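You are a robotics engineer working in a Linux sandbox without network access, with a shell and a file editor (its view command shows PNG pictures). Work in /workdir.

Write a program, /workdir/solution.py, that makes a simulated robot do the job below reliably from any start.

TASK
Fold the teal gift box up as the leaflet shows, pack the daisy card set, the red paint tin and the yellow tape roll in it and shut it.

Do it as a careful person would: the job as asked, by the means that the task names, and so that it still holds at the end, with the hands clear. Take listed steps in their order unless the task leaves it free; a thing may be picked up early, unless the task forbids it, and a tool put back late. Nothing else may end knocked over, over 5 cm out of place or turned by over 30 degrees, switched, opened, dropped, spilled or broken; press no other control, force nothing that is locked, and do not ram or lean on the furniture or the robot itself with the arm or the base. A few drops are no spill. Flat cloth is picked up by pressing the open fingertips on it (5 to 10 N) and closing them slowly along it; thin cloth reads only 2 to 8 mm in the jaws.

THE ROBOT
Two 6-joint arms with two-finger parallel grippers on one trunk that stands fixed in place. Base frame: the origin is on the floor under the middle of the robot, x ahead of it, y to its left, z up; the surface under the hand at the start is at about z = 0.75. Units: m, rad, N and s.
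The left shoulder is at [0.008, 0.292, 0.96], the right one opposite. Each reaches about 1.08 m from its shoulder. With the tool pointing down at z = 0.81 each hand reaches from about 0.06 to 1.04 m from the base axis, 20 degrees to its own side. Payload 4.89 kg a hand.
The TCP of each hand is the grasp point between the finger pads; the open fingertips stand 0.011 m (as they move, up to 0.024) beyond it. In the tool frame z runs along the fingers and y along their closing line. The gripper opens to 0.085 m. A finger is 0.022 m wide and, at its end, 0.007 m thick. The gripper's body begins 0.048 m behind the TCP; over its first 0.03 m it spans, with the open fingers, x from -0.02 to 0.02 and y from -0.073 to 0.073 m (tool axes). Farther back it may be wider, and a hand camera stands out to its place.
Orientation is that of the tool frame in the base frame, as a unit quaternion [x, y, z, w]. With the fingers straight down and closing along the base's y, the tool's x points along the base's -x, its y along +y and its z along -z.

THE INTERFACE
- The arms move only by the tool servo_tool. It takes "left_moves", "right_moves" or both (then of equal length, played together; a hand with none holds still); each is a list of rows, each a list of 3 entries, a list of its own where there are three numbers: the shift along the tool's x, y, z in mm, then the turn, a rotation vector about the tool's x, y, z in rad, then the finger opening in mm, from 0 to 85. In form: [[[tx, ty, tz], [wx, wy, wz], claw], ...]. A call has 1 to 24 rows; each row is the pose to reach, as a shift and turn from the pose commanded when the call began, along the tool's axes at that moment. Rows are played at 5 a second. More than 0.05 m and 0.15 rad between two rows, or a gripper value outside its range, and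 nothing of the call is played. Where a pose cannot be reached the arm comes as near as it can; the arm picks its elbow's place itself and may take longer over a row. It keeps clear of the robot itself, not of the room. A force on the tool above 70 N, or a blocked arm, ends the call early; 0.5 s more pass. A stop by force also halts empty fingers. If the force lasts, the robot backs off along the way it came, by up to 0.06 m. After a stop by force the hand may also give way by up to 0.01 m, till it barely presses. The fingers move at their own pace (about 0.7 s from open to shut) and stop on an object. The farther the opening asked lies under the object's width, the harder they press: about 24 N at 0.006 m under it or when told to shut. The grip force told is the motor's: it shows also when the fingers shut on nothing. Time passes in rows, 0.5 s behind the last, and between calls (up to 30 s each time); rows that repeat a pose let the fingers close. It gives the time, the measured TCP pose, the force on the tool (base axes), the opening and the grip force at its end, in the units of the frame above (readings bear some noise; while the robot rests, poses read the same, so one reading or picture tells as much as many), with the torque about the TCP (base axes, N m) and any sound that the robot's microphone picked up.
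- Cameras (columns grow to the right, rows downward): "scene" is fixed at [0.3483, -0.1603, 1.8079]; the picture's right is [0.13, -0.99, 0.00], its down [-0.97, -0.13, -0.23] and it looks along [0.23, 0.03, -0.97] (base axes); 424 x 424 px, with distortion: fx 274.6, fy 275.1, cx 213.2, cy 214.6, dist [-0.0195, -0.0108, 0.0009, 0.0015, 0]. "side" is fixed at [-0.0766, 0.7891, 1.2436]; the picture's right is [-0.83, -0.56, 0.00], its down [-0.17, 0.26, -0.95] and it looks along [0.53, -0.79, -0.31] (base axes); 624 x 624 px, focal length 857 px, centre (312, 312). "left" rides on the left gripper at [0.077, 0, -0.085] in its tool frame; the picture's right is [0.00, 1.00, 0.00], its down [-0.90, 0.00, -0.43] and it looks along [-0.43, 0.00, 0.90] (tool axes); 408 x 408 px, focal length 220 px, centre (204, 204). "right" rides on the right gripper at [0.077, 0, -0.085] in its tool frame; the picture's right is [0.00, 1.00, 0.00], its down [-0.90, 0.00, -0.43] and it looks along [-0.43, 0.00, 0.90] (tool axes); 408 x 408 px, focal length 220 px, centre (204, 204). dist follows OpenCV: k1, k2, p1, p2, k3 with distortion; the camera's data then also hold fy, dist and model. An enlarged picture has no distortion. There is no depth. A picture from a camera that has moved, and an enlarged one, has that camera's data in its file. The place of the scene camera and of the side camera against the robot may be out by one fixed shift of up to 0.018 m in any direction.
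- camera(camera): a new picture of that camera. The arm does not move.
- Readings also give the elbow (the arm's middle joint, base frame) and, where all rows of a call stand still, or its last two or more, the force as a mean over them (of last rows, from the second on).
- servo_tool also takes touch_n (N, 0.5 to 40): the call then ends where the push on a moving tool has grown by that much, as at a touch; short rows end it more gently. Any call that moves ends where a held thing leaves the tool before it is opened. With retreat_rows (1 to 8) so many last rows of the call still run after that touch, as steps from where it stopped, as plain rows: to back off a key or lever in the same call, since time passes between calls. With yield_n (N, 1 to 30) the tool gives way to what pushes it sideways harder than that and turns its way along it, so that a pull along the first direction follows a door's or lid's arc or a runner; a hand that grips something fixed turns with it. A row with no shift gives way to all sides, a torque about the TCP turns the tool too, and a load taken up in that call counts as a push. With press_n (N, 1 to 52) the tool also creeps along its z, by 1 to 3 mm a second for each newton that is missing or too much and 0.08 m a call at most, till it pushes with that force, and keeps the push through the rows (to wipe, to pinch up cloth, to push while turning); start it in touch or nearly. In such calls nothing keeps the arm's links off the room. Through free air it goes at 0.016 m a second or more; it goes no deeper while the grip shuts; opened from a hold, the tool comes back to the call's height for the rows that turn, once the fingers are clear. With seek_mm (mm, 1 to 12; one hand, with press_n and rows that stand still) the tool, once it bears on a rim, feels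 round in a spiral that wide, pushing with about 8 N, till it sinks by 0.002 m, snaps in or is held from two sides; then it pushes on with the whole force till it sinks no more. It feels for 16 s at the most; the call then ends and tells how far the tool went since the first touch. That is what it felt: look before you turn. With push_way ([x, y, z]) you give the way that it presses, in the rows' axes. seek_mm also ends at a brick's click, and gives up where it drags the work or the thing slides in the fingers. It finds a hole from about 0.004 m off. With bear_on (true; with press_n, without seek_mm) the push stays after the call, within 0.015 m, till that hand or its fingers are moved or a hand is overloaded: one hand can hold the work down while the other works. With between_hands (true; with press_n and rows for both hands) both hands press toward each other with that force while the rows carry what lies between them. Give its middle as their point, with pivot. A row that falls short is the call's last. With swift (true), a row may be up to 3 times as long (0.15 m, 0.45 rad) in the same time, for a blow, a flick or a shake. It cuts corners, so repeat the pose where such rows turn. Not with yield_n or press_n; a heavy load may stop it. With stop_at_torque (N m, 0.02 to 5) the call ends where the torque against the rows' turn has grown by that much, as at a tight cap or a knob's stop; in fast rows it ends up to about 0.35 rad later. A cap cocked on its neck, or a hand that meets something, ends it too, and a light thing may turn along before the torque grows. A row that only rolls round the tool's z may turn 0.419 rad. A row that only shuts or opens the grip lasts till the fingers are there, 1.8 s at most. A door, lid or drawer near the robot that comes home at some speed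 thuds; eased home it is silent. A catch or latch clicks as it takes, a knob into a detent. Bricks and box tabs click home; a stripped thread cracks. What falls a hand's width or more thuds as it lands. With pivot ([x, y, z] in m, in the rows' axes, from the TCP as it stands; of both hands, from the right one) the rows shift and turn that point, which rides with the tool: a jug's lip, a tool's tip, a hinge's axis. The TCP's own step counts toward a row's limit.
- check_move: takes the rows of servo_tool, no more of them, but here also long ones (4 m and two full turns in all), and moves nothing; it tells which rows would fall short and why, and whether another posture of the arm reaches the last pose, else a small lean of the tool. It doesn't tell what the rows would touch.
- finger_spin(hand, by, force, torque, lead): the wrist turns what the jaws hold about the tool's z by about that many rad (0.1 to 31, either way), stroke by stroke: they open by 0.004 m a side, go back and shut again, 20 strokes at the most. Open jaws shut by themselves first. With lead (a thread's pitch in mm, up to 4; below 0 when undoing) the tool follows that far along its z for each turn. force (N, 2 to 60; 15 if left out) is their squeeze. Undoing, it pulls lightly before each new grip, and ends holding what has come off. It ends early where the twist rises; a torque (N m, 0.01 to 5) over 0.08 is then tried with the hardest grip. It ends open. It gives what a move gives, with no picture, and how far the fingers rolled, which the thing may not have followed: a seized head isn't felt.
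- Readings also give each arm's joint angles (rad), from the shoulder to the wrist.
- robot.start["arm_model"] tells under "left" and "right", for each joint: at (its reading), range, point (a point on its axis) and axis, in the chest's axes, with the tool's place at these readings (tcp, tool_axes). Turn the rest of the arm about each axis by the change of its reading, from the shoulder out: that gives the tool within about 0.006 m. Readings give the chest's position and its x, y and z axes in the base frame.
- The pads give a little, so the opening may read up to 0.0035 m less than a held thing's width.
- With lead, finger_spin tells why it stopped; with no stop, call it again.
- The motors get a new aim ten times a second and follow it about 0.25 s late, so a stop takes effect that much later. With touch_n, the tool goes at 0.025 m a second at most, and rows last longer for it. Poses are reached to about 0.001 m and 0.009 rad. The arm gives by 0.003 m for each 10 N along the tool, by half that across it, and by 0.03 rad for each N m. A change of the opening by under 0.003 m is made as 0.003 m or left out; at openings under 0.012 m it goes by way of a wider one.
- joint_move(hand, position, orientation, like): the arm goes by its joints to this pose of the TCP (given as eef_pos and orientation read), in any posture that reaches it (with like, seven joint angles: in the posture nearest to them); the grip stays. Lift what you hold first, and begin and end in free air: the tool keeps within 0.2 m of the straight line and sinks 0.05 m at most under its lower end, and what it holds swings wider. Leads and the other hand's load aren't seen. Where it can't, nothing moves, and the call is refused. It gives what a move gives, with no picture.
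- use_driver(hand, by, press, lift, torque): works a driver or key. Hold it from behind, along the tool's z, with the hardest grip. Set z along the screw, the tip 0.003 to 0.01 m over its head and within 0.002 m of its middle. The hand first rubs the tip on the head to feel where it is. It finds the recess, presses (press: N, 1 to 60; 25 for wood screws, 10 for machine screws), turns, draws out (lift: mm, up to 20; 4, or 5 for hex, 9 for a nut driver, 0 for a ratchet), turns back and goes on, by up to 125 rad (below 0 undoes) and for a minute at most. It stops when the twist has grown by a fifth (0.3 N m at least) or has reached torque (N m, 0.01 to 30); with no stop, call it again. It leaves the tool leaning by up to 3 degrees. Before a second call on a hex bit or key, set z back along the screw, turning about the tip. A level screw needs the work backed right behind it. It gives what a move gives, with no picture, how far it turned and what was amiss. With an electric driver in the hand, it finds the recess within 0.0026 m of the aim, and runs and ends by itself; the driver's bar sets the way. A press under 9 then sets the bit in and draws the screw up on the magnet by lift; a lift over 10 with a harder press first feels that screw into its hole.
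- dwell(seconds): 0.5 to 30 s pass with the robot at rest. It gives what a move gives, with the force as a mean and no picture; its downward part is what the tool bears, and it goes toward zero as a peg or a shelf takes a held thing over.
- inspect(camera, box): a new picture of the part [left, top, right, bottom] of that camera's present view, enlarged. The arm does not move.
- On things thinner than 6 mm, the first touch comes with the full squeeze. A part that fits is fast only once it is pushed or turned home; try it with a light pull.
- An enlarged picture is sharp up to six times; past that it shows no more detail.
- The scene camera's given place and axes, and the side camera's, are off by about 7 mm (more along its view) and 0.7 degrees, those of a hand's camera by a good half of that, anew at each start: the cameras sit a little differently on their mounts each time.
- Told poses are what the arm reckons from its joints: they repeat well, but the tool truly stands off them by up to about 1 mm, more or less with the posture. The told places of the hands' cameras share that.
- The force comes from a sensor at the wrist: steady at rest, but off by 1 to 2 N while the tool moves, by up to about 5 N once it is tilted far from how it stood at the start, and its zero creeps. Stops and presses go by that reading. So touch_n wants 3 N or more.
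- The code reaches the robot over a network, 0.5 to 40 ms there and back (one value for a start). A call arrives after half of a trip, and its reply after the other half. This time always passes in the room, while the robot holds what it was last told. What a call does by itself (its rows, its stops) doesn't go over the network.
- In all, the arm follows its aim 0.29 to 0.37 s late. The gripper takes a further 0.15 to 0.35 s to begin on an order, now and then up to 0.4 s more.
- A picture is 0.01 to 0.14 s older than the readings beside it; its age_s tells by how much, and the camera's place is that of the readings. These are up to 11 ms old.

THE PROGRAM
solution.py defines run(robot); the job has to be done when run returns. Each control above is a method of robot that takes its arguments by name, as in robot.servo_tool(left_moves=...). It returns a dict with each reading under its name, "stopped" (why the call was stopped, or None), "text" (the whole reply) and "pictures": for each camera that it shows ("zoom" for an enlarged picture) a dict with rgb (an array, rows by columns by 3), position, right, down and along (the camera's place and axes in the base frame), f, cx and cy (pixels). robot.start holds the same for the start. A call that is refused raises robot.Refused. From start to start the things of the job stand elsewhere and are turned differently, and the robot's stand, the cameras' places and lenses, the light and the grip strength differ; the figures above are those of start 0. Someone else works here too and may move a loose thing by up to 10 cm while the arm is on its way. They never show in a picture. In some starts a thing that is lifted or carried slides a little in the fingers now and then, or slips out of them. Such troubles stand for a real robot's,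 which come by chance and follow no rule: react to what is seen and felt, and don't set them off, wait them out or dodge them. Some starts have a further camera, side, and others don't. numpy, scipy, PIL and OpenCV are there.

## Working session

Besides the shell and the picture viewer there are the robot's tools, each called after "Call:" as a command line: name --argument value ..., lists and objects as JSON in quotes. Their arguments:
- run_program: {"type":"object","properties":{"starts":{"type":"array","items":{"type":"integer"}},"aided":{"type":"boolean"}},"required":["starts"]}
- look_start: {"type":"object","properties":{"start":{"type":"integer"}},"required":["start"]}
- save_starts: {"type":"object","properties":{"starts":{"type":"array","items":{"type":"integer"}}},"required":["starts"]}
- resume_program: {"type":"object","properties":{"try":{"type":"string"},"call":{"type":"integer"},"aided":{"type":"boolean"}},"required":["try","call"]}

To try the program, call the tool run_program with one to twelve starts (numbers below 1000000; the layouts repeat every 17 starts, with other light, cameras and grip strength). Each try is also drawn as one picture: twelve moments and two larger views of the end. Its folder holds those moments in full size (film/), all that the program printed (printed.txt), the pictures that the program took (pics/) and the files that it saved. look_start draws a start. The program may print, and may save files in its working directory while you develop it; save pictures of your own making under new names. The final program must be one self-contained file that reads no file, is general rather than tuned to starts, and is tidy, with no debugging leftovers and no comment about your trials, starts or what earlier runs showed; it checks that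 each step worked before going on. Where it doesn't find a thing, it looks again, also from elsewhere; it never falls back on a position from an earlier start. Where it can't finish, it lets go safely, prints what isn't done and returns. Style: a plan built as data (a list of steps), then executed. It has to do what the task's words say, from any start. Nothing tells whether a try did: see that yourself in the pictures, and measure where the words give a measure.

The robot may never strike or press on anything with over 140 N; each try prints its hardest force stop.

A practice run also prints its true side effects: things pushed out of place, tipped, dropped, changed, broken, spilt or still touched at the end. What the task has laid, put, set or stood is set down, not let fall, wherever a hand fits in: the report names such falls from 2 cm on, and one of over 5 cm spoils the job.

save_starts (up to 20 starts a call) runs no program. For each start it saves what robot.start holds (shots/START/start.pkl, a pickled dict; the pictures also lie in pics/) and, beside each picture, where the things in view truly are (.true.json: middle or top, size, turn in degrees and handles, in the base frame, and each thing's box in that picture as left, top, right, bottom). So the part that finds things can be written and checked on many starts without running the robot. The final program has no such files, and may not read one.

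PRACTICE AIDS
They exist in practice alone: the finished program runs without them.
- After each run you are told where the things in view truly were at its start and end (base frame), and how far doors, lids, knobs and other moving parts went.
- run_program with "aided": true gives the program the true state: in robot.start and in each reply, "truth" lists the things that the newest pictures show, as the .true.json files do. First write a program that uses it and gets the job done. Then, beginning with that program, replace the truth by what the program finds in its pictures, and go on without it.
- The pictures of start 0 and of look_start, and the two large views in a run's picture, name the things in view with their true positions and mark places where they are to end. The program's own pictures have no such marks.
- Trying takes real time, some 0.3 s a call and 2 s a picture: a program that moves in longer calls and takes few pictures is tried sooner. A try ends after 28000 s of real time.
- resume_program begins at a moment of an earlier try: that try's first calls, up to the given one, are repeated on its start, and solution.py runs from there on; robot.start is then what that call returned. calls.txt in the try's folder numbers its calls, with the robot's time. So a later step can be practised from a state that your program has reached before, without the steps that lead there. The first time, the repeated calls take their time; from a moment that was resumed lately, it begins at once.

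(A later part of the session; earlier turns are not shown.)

```bash
cd /workdir; ls; ls runs | tail -20; wc -l dev/*.py; cat runs/051_start1/notes.txt | tail -80
```

```text
__pycache__
dev
pics
runs
shots
solution.py
start0
047_start10
048_start11
048_start12
048_start14
048_start16
048_start7
048_start8
049_start8
050_start1
050_start11
050_start12
050_start16
050_start3
050_start8
051_start0
051_start1
051_start2
051_start3
051_start4
051_start8
     8 dev/build.py
    38 dev/clr.py
   195 dev/core.py
    47 dev/dbg.py
    46 dev/dry.py
     7 dev/dry2.py
    16 dev/dry3.py
    30 dev/e1.py
     9 dev/e10.py
    12 dev/e11.py
    14 dev/e12.py
    24 dev/e13.py
     6 dev/e14.py
    14 dev/e15.py
    13 dev/e16.py
    15 dev/e17.py
    24 dev/e18.py
    10 dev/e19.py
    26 dev/e2.py
     9 dev/e20.py
    16 dev/e21.py
    18 dev/e22.py
    10 dev/e23.py
     9 dev/e24.py
    18 dev/e25.py
    10 dev/e26.py
    18 dev/e27.py
    29 dev/e3.py
    21 dev/e30.py
    25 dev/e4.py
    38 dev/e5.py
    37 dev/e6.py
    38 dev/e7.py
    15 dev/e8.py
    28 dev/e9.py
     8 dev/ed.py
   243 dev/eyes.py
   193 dev/fold.py
    31 dev/geo.py
   336 dev/job.py
    23 dev/lay.py
    98 dev/lib.py
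   134 dev/lid.py
    66 dev/main.py
    11 dev/mont.py
    14 dev/ov.py
    21 dev/rect.py
    90 dev/spy.py
    16 dev/t1.py
    25 dev/t2.py
    19 dev/t3.py
    13 dev/t4.py
  2234 total
[16 30s]    set 0.1 42.8 16.4 
[23 42s]    see pastel True [599.4  -3.    9.2] err[-2.6 -5.   0.2] 
[23 42s]    see red True [699.8  13.   66.5] err[-0.2 -4.   0.5] 
[28 52s]    TEXT stopped in row 9 (left hand): the held thing left the tool; the commanded pose is now the measured one
[38 72s]    see red True [630.6 154.6  52.8] err[-1.4 -4.4  0.8] 
[45 87s]    set -0.1 48.3 16.3 
[57 106s]    see pastel True [598.    0.3   9.2] err[-4.  -1.7  0.2] 
[66 121s]    see pastel True [648.5 -78.3   8.7] err[-2.5 -3.3 -0.3] 
[69 124s]    see pastel True [647.2 -76.4   8.8] err[-3.8 -1.4 -0.2] 
[78 143s]    set 0.4 55.1 16.6 
[92 160s] STEP 1 bring the blank in front of the robot
[104 193s]    share left 90 
[104 193s]    located [597.9  99.6 135.1]  err[-0.3  1.8  0.3] 
[115 218s]    share left 84 
[115 218s]    located [597.1  63.8  51.9]  err[-2.3  3.6  0.2] 
[124 240s]    share left 82 
[124 240s]    located [571.9  46.8   2.9]  err[-0.9  4.4  0.2] 
[124 240s] STEP 2 clear the room around the blank
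[134 252s] STEP 3 line up the hand cameras
[156 292s]    mounts 1.0 [-0.7 -1.7 -2.7 -2.   0.6  0.6] [ 0.9  0.8 -2.4  1.4  1.2  3.2] err[0.5 0.7 0.3] 
[156 292s] STEP 4 fold up the left side
[160 301s]    share right 100 
[160 301s]    located [574.2  41.7   3.1]  err[ 1.4 -0.7  0.4] 
[167 315s]    share left 95 
[167 315s]    located [572.8  43.1   2.9]  err[0.  1.1 0.4] 
[170 323s]    bite 16.9 32.4 19.7 
[173 331s]    folded [-13.4   4.4  32. ] 
[177 338s]    share left 94 
[177 338s]    located [574.   42.7   2.3] LBE=-38 LFE=-38 LS=84 err[0.  0.7 0.5] 
[177 338s] STEP 5 fold up the right side
[180 346s]    bite 12.3 30.5 14.7 
[183 355s]    folded [11.3  3.2 21. ] 
[187 362s]    share left 91 
[187 362s]    located [571.2  41.9   3.3] LBE=-38 LFE=-38 LS=84 RBE=-38 RFE=-38 RS=84 err[0.6 0.7 0.5] 
[187 362s] STEP 6 fold in the left back ear
[190 371s]    ear [-0.4  1.1 -0.3] 18.7 0.1 
[194 377s]    share left 90 
[194 377s]    located [570.8  41.8   3.2] LBE=82 LFE=-38 LS=83 RBE=-38 RFE=-38 RS=84 err[0.2 0.6 0.4] 
[194 377s]    angle 85 
[194 377s] STEP 7 fold in the right back ear
[197 386s]    ear [0.8 1.2 0.6] 18.7 1.0 
[201 392s]    share left 90 
[201 392s]    located [571.3  42.1   3.3] LBE=82 LFE=-38 LS=83 RBE=81 RFE=-38 RS=83 err[0.5 0.9 0.5] 
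[201 392s]    angle 82 
[201 392s] STEP 8 fold in the left front ear
[204 395s]    share left 89 
[204 395s]    located [571.2  42.1   3.3] LBE=82 LFE=-38 LS=83 RBE=81 RFE=-38 RS=83 err[0.4 0.9 0.4] 
[213 410s]    share right 93 
[213 410s]    located [572.6  40.6   3.4] LBE=82 LFE=-38 LS=83 RBE=81 RS=83 err[ 2.  -1.   0.6] 
[217 420s]    TEXT stopped in row 22 (right hand): the held thing left the tool; the commanded pose is now the measured one
[218 421s]    ear [-4.8 -0.9  0.5] 19.7 2.8 
[222 427s]    share right 89 
[222 427s]    located [573.   41.1   3.5] LBE=82 LFE=82 LS=84 RBE=81 RS=83 err[ 2.  -0.9  0.3] 
[222 427s]    angle 82 
[222 427s] STEP 9 fold in the right front ear
[225 436s]    ear [ 0.2 -0.5 -0.3] 19.0 0.1 
[229 442s]    share right 78 
[229 442s]    located [572.8  41.4   3.5] LBE=82 LFE=82 LS=84 RBE=81 RFE=83 RS=80 err[ 2.2 -0.6  0.5] 
[229 442s]    angle 85 
[229 442s] STEP 10 raise the front wall
[232 445s]    share right 77 
[232 445s]    located [572.8  41.3   3.5] LBE=82 LFE=82 LS=84 RBE=81 RFE=83 RS=80 err[ 2.2 -0.7  0.5] 
[244 470s]    under FW=7 IW=2 LBE=82 LFE=82 LS=85 RBE=81 RFE=83 RS=80 WT=3 err[ 2.2 -4.7 -0.9]
[247 478s]    front pinch 3.1 
[254 494s]    share right 82 
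[254 494s]    located [572.6  44.8   5. ] FW=23 IW=51 LBE=82 LFE=82 LS=83 RBE=81 RFE=83 RS=80 err[ 2.6 -0.6  0.9] 
[254 494s] STEP 11 roll the inner wall over till its tabs click
[257 504s]    level [ 1.  -2.2  2.7] FW=86 IW=84 LBE=82 LFE=89 LS=82 RBE=81 RFE=88 RS=80 WT=7 err[ 2.6 -0.8  0.9]
[259 506s]    roll 33.3 [ 0.7 -0.3  4.9] FW=88 IW=108 LBE=82 LFE=89 LS=82 RBE=81 RFE=89 RS=80 WT=10 err[ 2.6 -0.8  0.9]
[261 508s]    roll 26.5 [-3.   1.4 16.7] FW=90 IW=115 LBE=82 LFE=90 LS=82 RBE=81 RFE=90 RS=81 WT=18 err[ 2.6 -0.8  0.9]
[262 509s]    TEXT stopped in row 2 (right hand): the held thing left the tool; the commanded pose is now the measured one
[264 511s]    roll 20.4 [-4.4 14.4 13.8] FW=90 IW=119 LBE=82 LFE=89 LS=84 RBE=81 RFE=89 RS=84 WT=34 err[ 2.6 -0.6  0.9]
[266 513s]    rolled 10.5 [-2.6  5.6  4.2] FW=91 IW=124 LBE=82 LFE=90 LS=86 RBE=81 RFE=90 RS=86 WT=53 err[ 2.6 -0.2  0.7]
[271 522s]    amiss the holding hand did not meet the card 
[273 526s]    TEXT left hand out of reach, approached as far as the arm can: row 7 (row 7: the arm would meet the other arm; short by 0.006 m and 0.0 rad)
[280 540s]    share left 0 
[284 545s]    share left 0 
[287 549s]    share left 0 
[287 549s]    amiss the box was not found in the shape that it should have by now 
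[292 555s]    failed BW=2 FW=75 IW=86 L=2 LBE=82 LFE=88 LS=87 RBE=-9 RFE=88 RS=87 WT=39 err[152.5 464.8   0.7]
```

```bash
cd /workdir/dev; cat core.py eyes.py
```

```text
import re
import numpy as np
import cv2
from collections import namedtuple
from scipy.optimize import least_squares
from scipy.spatial.distance import cdist
from scipy.spatial.transform import Rotation

HANDS = ('left', 'right')
UP = np.array([0., 0., 1.])
SHOULDER = {'left': (60., 420.), 'right': (60., -420.)}
DOWN = np.diag([-1., 1., -1.])
CARD = 3.0
PAD = 4.5
STIFFNESS = 1.85
Pose = namedtuple('Pose', 'p R grip')


class Trouble(Exception):
    pass


def vec(*v):
    return np.array(v, float)


def sin(deg):
    return np.sin(np.radians(deg))


def cos(deg):
    return np.cos(np.radians(deg))


def about(axis, deg):
    return Rotation.from_rotvec(np.asarray(axis, float) * np.radians(deg)).as_matrix()


def heading(deg):
    return vec(cos(deg), sin(deg), 0)


def distance(a, b):
    return np.hypot(a[0] - b[0], a[1] - b[1])


def bearing(a, b):
    """The heading from a to b, from 0 to 360 degrees."""
    return np.degrees(np.arctan2(b[1] - a[1], b[0] - a[0])) % 360


def wrap(deg, period=360.):
    return (deg + period / 2) % period - period / 2


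def reach(grip):
    """How far the fingertips stand beyond the TCP at this opening."""
    return np.sqrt(57.15 ** 2 - (grip / 2 - 6.2) ** 2) - 32.9


def attitude(camera, lean=0., toward=0.):
    """Fingers down, the camera at one heading, the wrist leaning toward another."""
    return about(heading(toward + 90), lean) @ about(UP, camera - 180) @ DOWN


def tip_pose(point, R, grip=0., across=0.):
    """The pose that puts the fingertips' line, `across` mm along the closing line, at a point."""
    return Pose(point - R @ vec(0, across, reach(grip)), R, grip)


class Arms:
    def __init__(self, robot):
        self.robot = robot
        self.now = robot.start
        self.aim = {h: self.pose(h) for h in HANDS}
        self.pressing = set()
        self.clicks = 0

    def pose(self, hand):
        return Pose(np.array(self.now[hand + '_eef_pos']) * 1000,
                    Rotation.from_quat(self.now[hand + '_orientation']).as_matrix(),
                    float(np.clip(self.now[hand + '_gripper_width'] * 1000, 0, 85)))

    def tip(self, hand, across=0.):
        p, R, grip = self.pose(hand)
        return p + R @ vec(0, across, reach(grip))

    def force(self, hand):
        return np.array(self.now[hand + '_ft_force'], float)

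    def play(self, paths, patience=8, **options):
        """Plays rows of poses. It goes on after a row that fell short, or a flap that slid off the fingers."""
        rows = {}
        for hand, path in paths.items():
            p0, R0, _ = self.aim[hand]
            rows[hand + '_moves'] = [[(R0.T @ (p - p0)).tolist(), Rotation.from_matrix(R0.T @ R).as_rotvec().tolist(), float(grip)]
                                     for p, R, grip in path[:24]]
        self.now = self.robot.servo_tool(**rows, **options)
        stopped = self.now['stopped']
        self.clicks += self.now['text'].count('click')
        short = re.search(r'out of reach.*?row (\d+)', self.now['text'])
        row = re.search(r'row (\d+)', stopped) if stopped else short
        played = int(row.group(1)) if row else 24
        for hand, path in paths.items():
            last = path[:played][-1]
            self.aim[hand] = self.pose(hand)._replace(grip=last.grip) if stopped or short or 'press_n' in options else last
        if stopped and 'left the tool' not in stopped:
            return stopped
        rest = {hand: path[max(1, played - 1) if stopped else played:] for hand, path in paths.items()}
        if any(rest.values()) and patience:
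            return self.move(rest, step=41, turn=8.5, patience=patience - bool(row), **options)
        return 'out of reach' if short else None if patience else stopped

    def move(self, ways, step=30., turn=7., hold=0, **options):
        """Takes each hand through its poses in straight rows; returns why it stopped, if it did."""
        ways = {h: [w] if isinstance(w, Pose) else list(w) for h, w in ways.items()}
        at = {h: self.aim[h] for h in ways}
        paths = {h: [] for h in ways}
        for i in range(max(map(len, ways.values()))):
            to = {h: w[min(i, len(w) - 1)] for h, w in ways.items()}
            spin = {h: Rotation.from_matrix(at[h].R.T @ to[h].R).as_rotvec() for h in ways}
            count = int(np.ceil(max(max(np.linalg.norm(to[h].p - at[h].p) / step,
                                        np.degrees(np.linalg.norm(spin[h])) / turn, 1) for h in ways) - 1e-6))
            for h in ways:
                for f in np.arange(1, count + 1) / count:
                    paths[h].append(Pose(at[h].p + f * (to[h].p - at[h].p),
                                         at[h].R @ Rotation.from_rotvec(f * spin[h]).as_matrix(),
                                         at[h].grip + f * (to[h].grip - at[h].grip)))
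            at = to
        return self.play({h: path + [path[-1]] * hold for h, path in paths.items()}, **options)

    def go(self, hand, way, **options):
        stopped = self.move({hand: way}, **options)
        if stopped:
            raise Trouble('the %s hand was stopped: %s' % (hand, stopped))

    def shifted(self, hand, shift):
        return self.aim[hand]._replace(p=self.aim[hand].p + shift)

    def grip(self, hand, opening):
        self.go(hand, self.aim[hand]._replace(grip=opening), hold=4)

    def feel(self, hand, shift, force=3.5, step=2.):
        """Moves by the shift until something is touched; tells whether it was."""
        return bool(self.move({hand: self.shifted(hand, shift)}, step=step, touch_n=force))

    def bear(self, hand, force):
        """Leaves the hand pressing straight down, with no drag to any side."""
        self.pressing.add(hand)
        zero, shift = self.force(hand), vec(0, 0, 0)
        for _ in range(2):
            way = self.aim[hand].R.T @ -UP
            self.move({hand: self.shifted(hand, shift)}, hold=4, press_n=force, bear_on=True, push_way=way.tolist())
            shift = (self.force(hand) - zero) * vec(1, 1, 0) / STIFFNESS

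    def settle(self, hand):
        """In free air the commanded pose is the measured one."""
        self.go(hand, self.aim[hand], hold=1)
        self.aim[hand] = self.pose(hand)._replace(grip=self.aim[hand].grip)

    def ease(self, hand):
        if hand in self.pressing:
            self.pressing.remove(hand)
            self.go(hand, self.shifted(hand, 40 * UP), step=10)
            self.settle(hand)

    def fly(self, goals, height):
        """Up to a height of the fingertips, across while the wrist turns the way its joints allow, and down."""
        ways = {}
        for hand, goal in goals.items():
            self.ease(hand)
            ends = []
            for p, R, grip in (self.aim[hand], goal):
                tilt = np.cross(-UP, R[:, 2])
                tilt *= np.arccos(np.clip(-R[2, 2], -1, 1)) / max(np.linalg.norm(tilt), 1e-9)
                x = Rotation.from_rotvec(-tilt).apply(R[:, 0])
                middle = bearing(p, SHOULDER[hand]) + (15 if hand == 'left' else -15)
                camera = middle + wrap(np.degrees(np.arctan2(x[1], x[0])) - middle)
                tip = p + R[:, 2] * reach(0)
                ends.append(np.r_[tip[:2], max(tip[2], height), tilt, camera])
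            way = []
            for f in (0, 1 / 3, 2 / 3, 1):
                e = ends[0] + f * (ends[1] - ends[0])
                R = Rotation.from_rotvec(e[3:6]).as_matrix() @ attitude(e[6])
                way.append(Pose(e[:3] - R[:, 2] * reach(0), R, goal.grip if f else self.aim[hand].grip))
            ways[hand] = way + [goal]
        stopped = self.move(ways, step=40, turn=8, hold=2)
        if stopped:
            raise Trouble('a hand was stopped on its way: %s' % stopped)
        for hand in goals:
            off = self.pose(hand).p - self.aim[hand].p
            note('drift', hand, off, np.degrees(Rotation.from_matrix(self.pose(hand).R @ self.aim[hand].R.T).as_rotvec()), quiet=True)
            if np.linalg.norm(off) > 1.5:
                self.aim[hand] = self.pose(hand)._replace(grip=self.aim[hand].grip)
                self.go(hand, goals[hand])


# ---------------------------------------------------------------- the things

TABLE = 750.
Item = namedtuple('Item', 'name length width height tint')
CARDS = Item('daisy card set', 78., 55., 18., 'pastel')
TIN = Item('red paint tin', 74., 49., 20., 'red')
TAPE = Item('yellow tape roll', 44., 44., 19., 'yellow')
TRAY = (Item('outside', 186., 141., 41., 'teal'), Item('inside', 178., 122., 41., 'teal'))
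ITEMS = (CARDS, TIN, TAPE)
Place = namedtuple('Place', 'x y yaw')
Panel = namedtuple('Panel', 'parent crease out outline')


def both_halves(*half):
    return list(half) + [(-x, y) for x, y in half[::-1]]


def box_panels():
    """The flat blank: x to the box's right side, y to its lid; `out` is the heading away from each crease."""
    panels = {
        'base': Panel(None, (0, 0), 0, both_halves((91.4, -69.1), (91.4, 69.1))),
        'front wall': Panel('base', (0, -69.1), -90, both_halves((93.2, -69.1), (93.2, -107.1))),
        'wall top': Panel('front wall', (0, -107.1), -90, both_halves((89.2, -107.1), (89.2, -114))),
        'inner wall': Panel('wall top', (0, -114), -90, both_halves(
            (89.2, -114), (86, -150), (68, -150), (66, -153), (35, -153), (33, -150))),
        'back wall': Panel('base', (0, 69.1), 90, both_halves((91.7, 69.1), (91.7, 108.2))),
        'lid': Panel('back wall', (0, 108.2), 90, both_halves((88, 108.2), (88, 236))),
        'flap': Panel('lid', (0, 236), 90, both_halves((82, 236), (70.5, 265)))}
    for hand, s in (('left', -1), ('right', 1)):
        for name, parent, (x, y), out, outline in (
                ('side', 'base', (91.4, 0), 90 - 90 * s, ((91.4, -66.7), (129.7, -66.7), (129.7, 66.7), (91.4, 66.7))),
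                ('front ear', hand + ' side', (0, -65.7), -90, ((94.6, -65.7), (128, -65.7), (128, -94.2), (118, -114.7), (94.6, -114.7))),
                ('back ear', hand + ' side', (0, 65.7), 90, ((94.6, 65.7), (128, 65.7), (128, 90.7), (118, 110.7), (94.6, 110.7))),
                ('wing', 'lid', (87, 0), 90 - 90 * s, ((87, 114), (101.5, 121.5), (110.5, 134), (117.4, 149), (117.4, 217), (87, 229)))):
            panels[hand + ' ' + name] = Panel(parent, (s * x, y), out, [(s * u, v) for u, v in outline])
    return panels


PANELS = box_panels()


def folded(name, points, folds):
    """Where points of a flat panel lie, in the box's frame, with the creases at these angles."""
    while name != 'base':
        parent, crease, out, _ = PANELS[name]
        hinge = vec(*crease, CARD / 2)
        points = (points - hinge) @ about(heading(out - 90), folds.get(name, 0)).T + hinge
        name = parent
    return points


def box_faces(folds, loose=()):
    """For an eye in the box's frame, the faces that it sees, and whether each is firmly placed."""
    sheets = [[folded(name, vec(*[(x, y, z) for x, y in panel.outline]), folds) for z in (0, CARD)] + [name not in loose]
              for name, panel in PANELS.items()]
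    return lambda eye: [(inner if (eye - inner[0]) @ (inner[0] - outer[0]) > 0 else outer, firm) for outer, inner, firm in sheets]


def footprint(item):
    if item is TAPE:
        return vec(*[heading(a) * item.width / 2 for a in range(0, 360, 20)])
    return vec(*[(x * item.length / 2, y * item.width / 2, 0) for x, y in ((1, 1), (-1, 1), (-1, -1), (1, -1))])


def rim(item):
    corners = footprint(item)
    return np.linspace(corners, np.roll(corners, 1, 0), 24).reshape(-1, 3)


def item_faces(item, floor):
    return lambda eye: [(footprint(item) + (floor + item.height) * UP, True)]


def placed(place, points):
    return np.asarray(points, float) @ about(UP, place[2]).T + vec(place[0], place[1], TABLE)


def local(place, points):
    return (points - vec(place[0], place[1], TABLE)) @ about(UP, place[2])


# ---------------------------------------------------------------- seeing

MAP_CORNER, MAP_SIZE = vec(100, -760), vec(960, 1560)
CONTRAST = {'teal': (-1, 1, 0), 'red': (1, -1, 0), 'yellow': (.5, .5, -1), 'pastel': (0, .5, .5)}
MOUNT_PLAY = vec(3, 3, 3, .005, .005, .005)


class View:
    """A hand camera's picture, its colours taken relative to the table's grey."""

    def __init__(self, picture, mount):
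        rgb = picture['rgb'].astype(np.float32) + 2
        grey = (rgb.min(2) > .75 * rgb.max(2)) & (rgb.min(2) > .5 * np.percentile(rgb.min(2), 95))
        self.colour = cv2.GaussianBlur(rgb / np.median(rgb[grey], axis=0), (0, 0), .7)
        self.eye = vec(*picture['position']) * 1000
        self.axes = vec(picture['right'], picture['down'], picture['along'])
        self.focal, self.middle = picture['f'], vec(picture['cx'], picture['cy']) - .5
        self.mount = mount

    def pixels(self, points, mount=None):
        mount = self.mount if mount is None else mount
        seen = (points - self.eye) @ (Rotation.from_rotvec(mount[3:]).as_matrix() @ self.axes).T + mount[:3]
        return self.middle + self.focal * seen[..., :2] / np.maximum(seen[..., 2:], 1)

    @staticmethod
    def sample(image, pixels, outside=0.):
        return cv2.remap(image.astype(np.float32), pixels.astype(np.float32), None, cv2.INTER_LINEAR,
                         borderMode=cv2.BORDER_CONSTANT, borderValue=outside)

    def mask(self, tint):
        r, g, b = cv2.split(self.colour)
        teal = (g > 1.55 * r) & (b < 1.35 * g) & (g > .17)
        return {'teal': teal,
                'table': ~teal & (np.minimum(r, b) > .5),
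                'red': (r > 1.5 * g) & (r > 1.5 * b) & (g < 1.25 * b) & (r > .3),
                'yellow': (g > 1.6 * b) & (g > .72 * r) & (r > g) & (r > .4),
                'pastel': (b > 1.07 * r) & (b > 1.02 * g) & (r > .55) | (b > 1.25)
                          | (r > 1.2 * g) & (r < 1.7 * g) & (g > 1.15 * b) & (g < 1.7 * b) & (r > .6)}[tint]

    def shows(self, tint, points):
        """The share of these points that is seen in that tint."""
        return self.sample(self.mask(tint), self.pixels(points)[None]).mean()

    def fold_angle(self, place, folds, name, edge, angles):
        """At which of the angles a panel's brown cut edge shows against the teal; None if at none."""
        lines = self.pixels(np.array([placed(place, folded(name, edge, {**folds, name: a})) for a in angles]))
        brown = np.median(self.sample(self.colour[..., 0] / self.colour[..., 1], lines), axis=1)
        return angles[brown.argmax()] if brown.max() > np.median(brown) + .2 else None

    def from_above(self, tint, height, cell):
        """How much of each cell of a map of the table shows that tint."""
        x, y = np.meshgrid(*[np.arange(0, size, cell) + corner for corner, size in zip(MAP_CORNER, MAP_SIZE)])
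        return self.sample(self.mask(tint), self.pixels(np.dstack([x, y, np.full_like(x, TABLE + height)])))

    def outline(self, faces, place, span):
        """Points on the firm parts of a model's outline, and the outline's normals in the picture."""
        covered = np.zeros(self.colour.shape[:2], np.uint8)
        points, normals = [], []
        for face, firm in faces(local(place, self.eye)):
            corners = self.pixels(placed(place, face))
            cv2.fillPoly(covered, [np.round(corners * 16).astype(np.int32)], 1, shift=4)
            sense = np.sign(cv2.contourArea(corners.astype(np.float32), oriented=True))
            for a, b, (dx, dy) in zip(face, np.roll(face, -1, 0), np.roll(corners, -1, 0) - corners):
                count = int(np.linalg.norm(b - a) / 5) * firm
                points += [a + (b - a) * (i + .5) / count for i in range(count)]
                normals += [sense * vec(dy, -dx) / max(np.hypot(dx, dy), 1e-6)] * count
        points, normals = np.array(points), np.array(normals)
        beyond = self.pixels(placed(place, points))[:, None] + normals[:, None] * np.arange(2, span + 1.1, .5)[:, None]
        outer = self.sample(covered, beyond, 1).max(1) < .5
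        return points[outer], normals[outer]

    def edges(self, faces, place, tint, span):
        """Outline points, their normals, where along these the picture has the edge, and how many points are in sight."""
        points, normals = self.outline(faces, place, span)
        if not len(points):
            return points, normals, normals, 0
        lines = self.pixels(placed(place, points))[:, None] + normals[:, None] * np.arange(-span - 1, span + 1.1, .5)[:, None]
        profile = self.sample(self.colour @ np.float32(CONTRAST[tint]), lines, np.nan)
        drop = np.nan_to_num(profile[:, :-4] - profile[:, 4:])
        rows, best = np.arange(len(drop)), drop[:, 1:-1].argmax(1) + 1
        before, peak, after = (drop[rows, best + i] for i in (-1, 0, 1))
        good = (peak > .08) & (peak >= np.maximum(before, after))
        in_sight = len(points)
        if tint == 'teal':
            table = self.mask('table')
            good &= self.sample(table, lines[rows, best + 2, None] + 3 * normals[:, None])[:, 0] > .5
            in_sight = max(in_sight / 2, (good | (self.sample(table | self.mask('teal'), lines[:, -1:])[:, 0] > .5)).sum())
        finer = .25 * (before - after) / np.minimum(before - 2 * peak + after, -1e-6)
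        found = lines[rows, best + 2] + normals * finer[:, None]
        return points[good], normals[good], found[good], in_sight


def fit_outline(views, faces, place, tint, mounts=()):
    """Slides and turns a model till its outline meets the pictures' edges; the listed camera mounts are fitted too.

    Returns the place and the share of the outline that was met."""
    def trial_mounts(state):
        return {id(m): state[4 + 6 * i:10 + 6 * i] * MOUNT_PLAY for i, m in enumerate(mounts)}

    def misses(state):
        trial = trial_mounts(state)
        return np.concatenate([((view.pixels(placed(state, points), trial.get(id(view.mount))) - found) * normals).sum(1)
                               for view, (points, normals, found, _) in zip(views, edges)]) + state[3]

    def cost(state):
        miss = misses(state) * 6 / span
        return np.r_[np.sign(miss) * np.sqrt(np.log1p(miss ** 2)), 3 * state[3], 1.5 * state[4:], (state[:3] - place) / 50]

    state = np.concatenate([place, [0]] + [m / MOUNT_PLAY for m in mounts])
    for span in (10, 6, 3):
        edges = [view.edges(faces, state, tint, span) for view in views]
        if sum(len(e[0]) for e in edges) < 8:
            return place, 0.
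        state = least_squares(cost, state).x
        for mount in mounts:
            mount[:] = trial_mounts(state)[id(mount)]
    return Place(*state[:2], wrap(state[2])), (np.abs(misses(state)) < 1.2).sum() / sum(e[3] for e in edges)


def search_near(view, faces, place):
    """Within a hand's breadth of a place, where the box's outline has teal on its inside and table on its outside."""
    points, normals = view.outline(faces, place, 3)
    shifts = vec(*[(x, y, 0) for x in range(-120, 121, 5) for y in range(-120, 121, 5)])
    teal, table = view.mask('teal'), view.mask('table')
    best = (0, place)
    for yaw in place.yaw + np.arange(-30, 31, 3) if len(points) else ():
        pixels = view.pixels(placed(place._replace(yaw=yaw), points) + shifts[:, None])
        score = sum(view.sample(teal, pixels - m * normals) * view.sample(table, pixels + m * normals) for m in (4, 8)).mean(1)
        best = max(best, (score.max(), Place(*(place[:2] + shifts[score.argmax(), :2]), yaw)))
    return best[1]


def spot_blank(views, cell=5.):
    """Searches the whole table for the flat blank; returns its rough place, or None."""
    teal = sum(view.from_above('teal', CARD, cell) for view in views)
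    evidence = np.clip(2 * teal - sum(view.from_above('table', CARD, cell) for view in views), -1, 1)
    half = int(290 / cell)
    evidence = np.pad(evidence, half)
    best = (0, None)
    for yaw in range(-180, 180, 4):
        shape = np.zeros((2 * half + 1,) * 2, np.float32)
        for panel in PANELS.values():
            cv2.fillPoly(shape, [np.round(panel.outline @ about(UP, yaw)[:2, :2].T / cell + half).astype(np.int32)], 1)
        _, score, _, at = cv2.minMaxLoc(cv2.matchTemplate(evidence, shape / shape.sum(), cv2.TM_CCORR))
        best = max(best, (score, Place(*(MAP_CORNER + cell * vec(*at)), yaw)), key=lambda b: b[0])
    return best[1] if best[0] > .6 else None


def spot_item(views, item, cell=2.):
    """Looks for a patch of the item's tint and size; returns its rough place, or None."""
    best = (28, None)
    for view in views:
        patches = (view.from_above(item.tint, item.height, cell) > .4).astype(np.uint8)
        patches = cv2.morphologyEx(patches, cv2.MORPH_CLOSE, np.ones((5, 5)))
        for contour in cv2.findContours(patches, cv2.RETR_EXTERNAL, cv2.CHAIN_APPROX_SIMPLE)[0]:
            middle, (a, b), yaw = cv2.minAreaRect(contour)
            misfit = abs(max(a, b) * cell - item.length) + abs(min(a, b) * cell - item.width)
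            if misfit < best[0] and cv2.contourArea(cv2.convexHull(contour)) > .7 * a * b:
                best = (misfit, Place(*(MAP_CORNER + cell * vec(*middle)), wrap(yaw + 90 * (a < b), 180)))
    return best[1]
```

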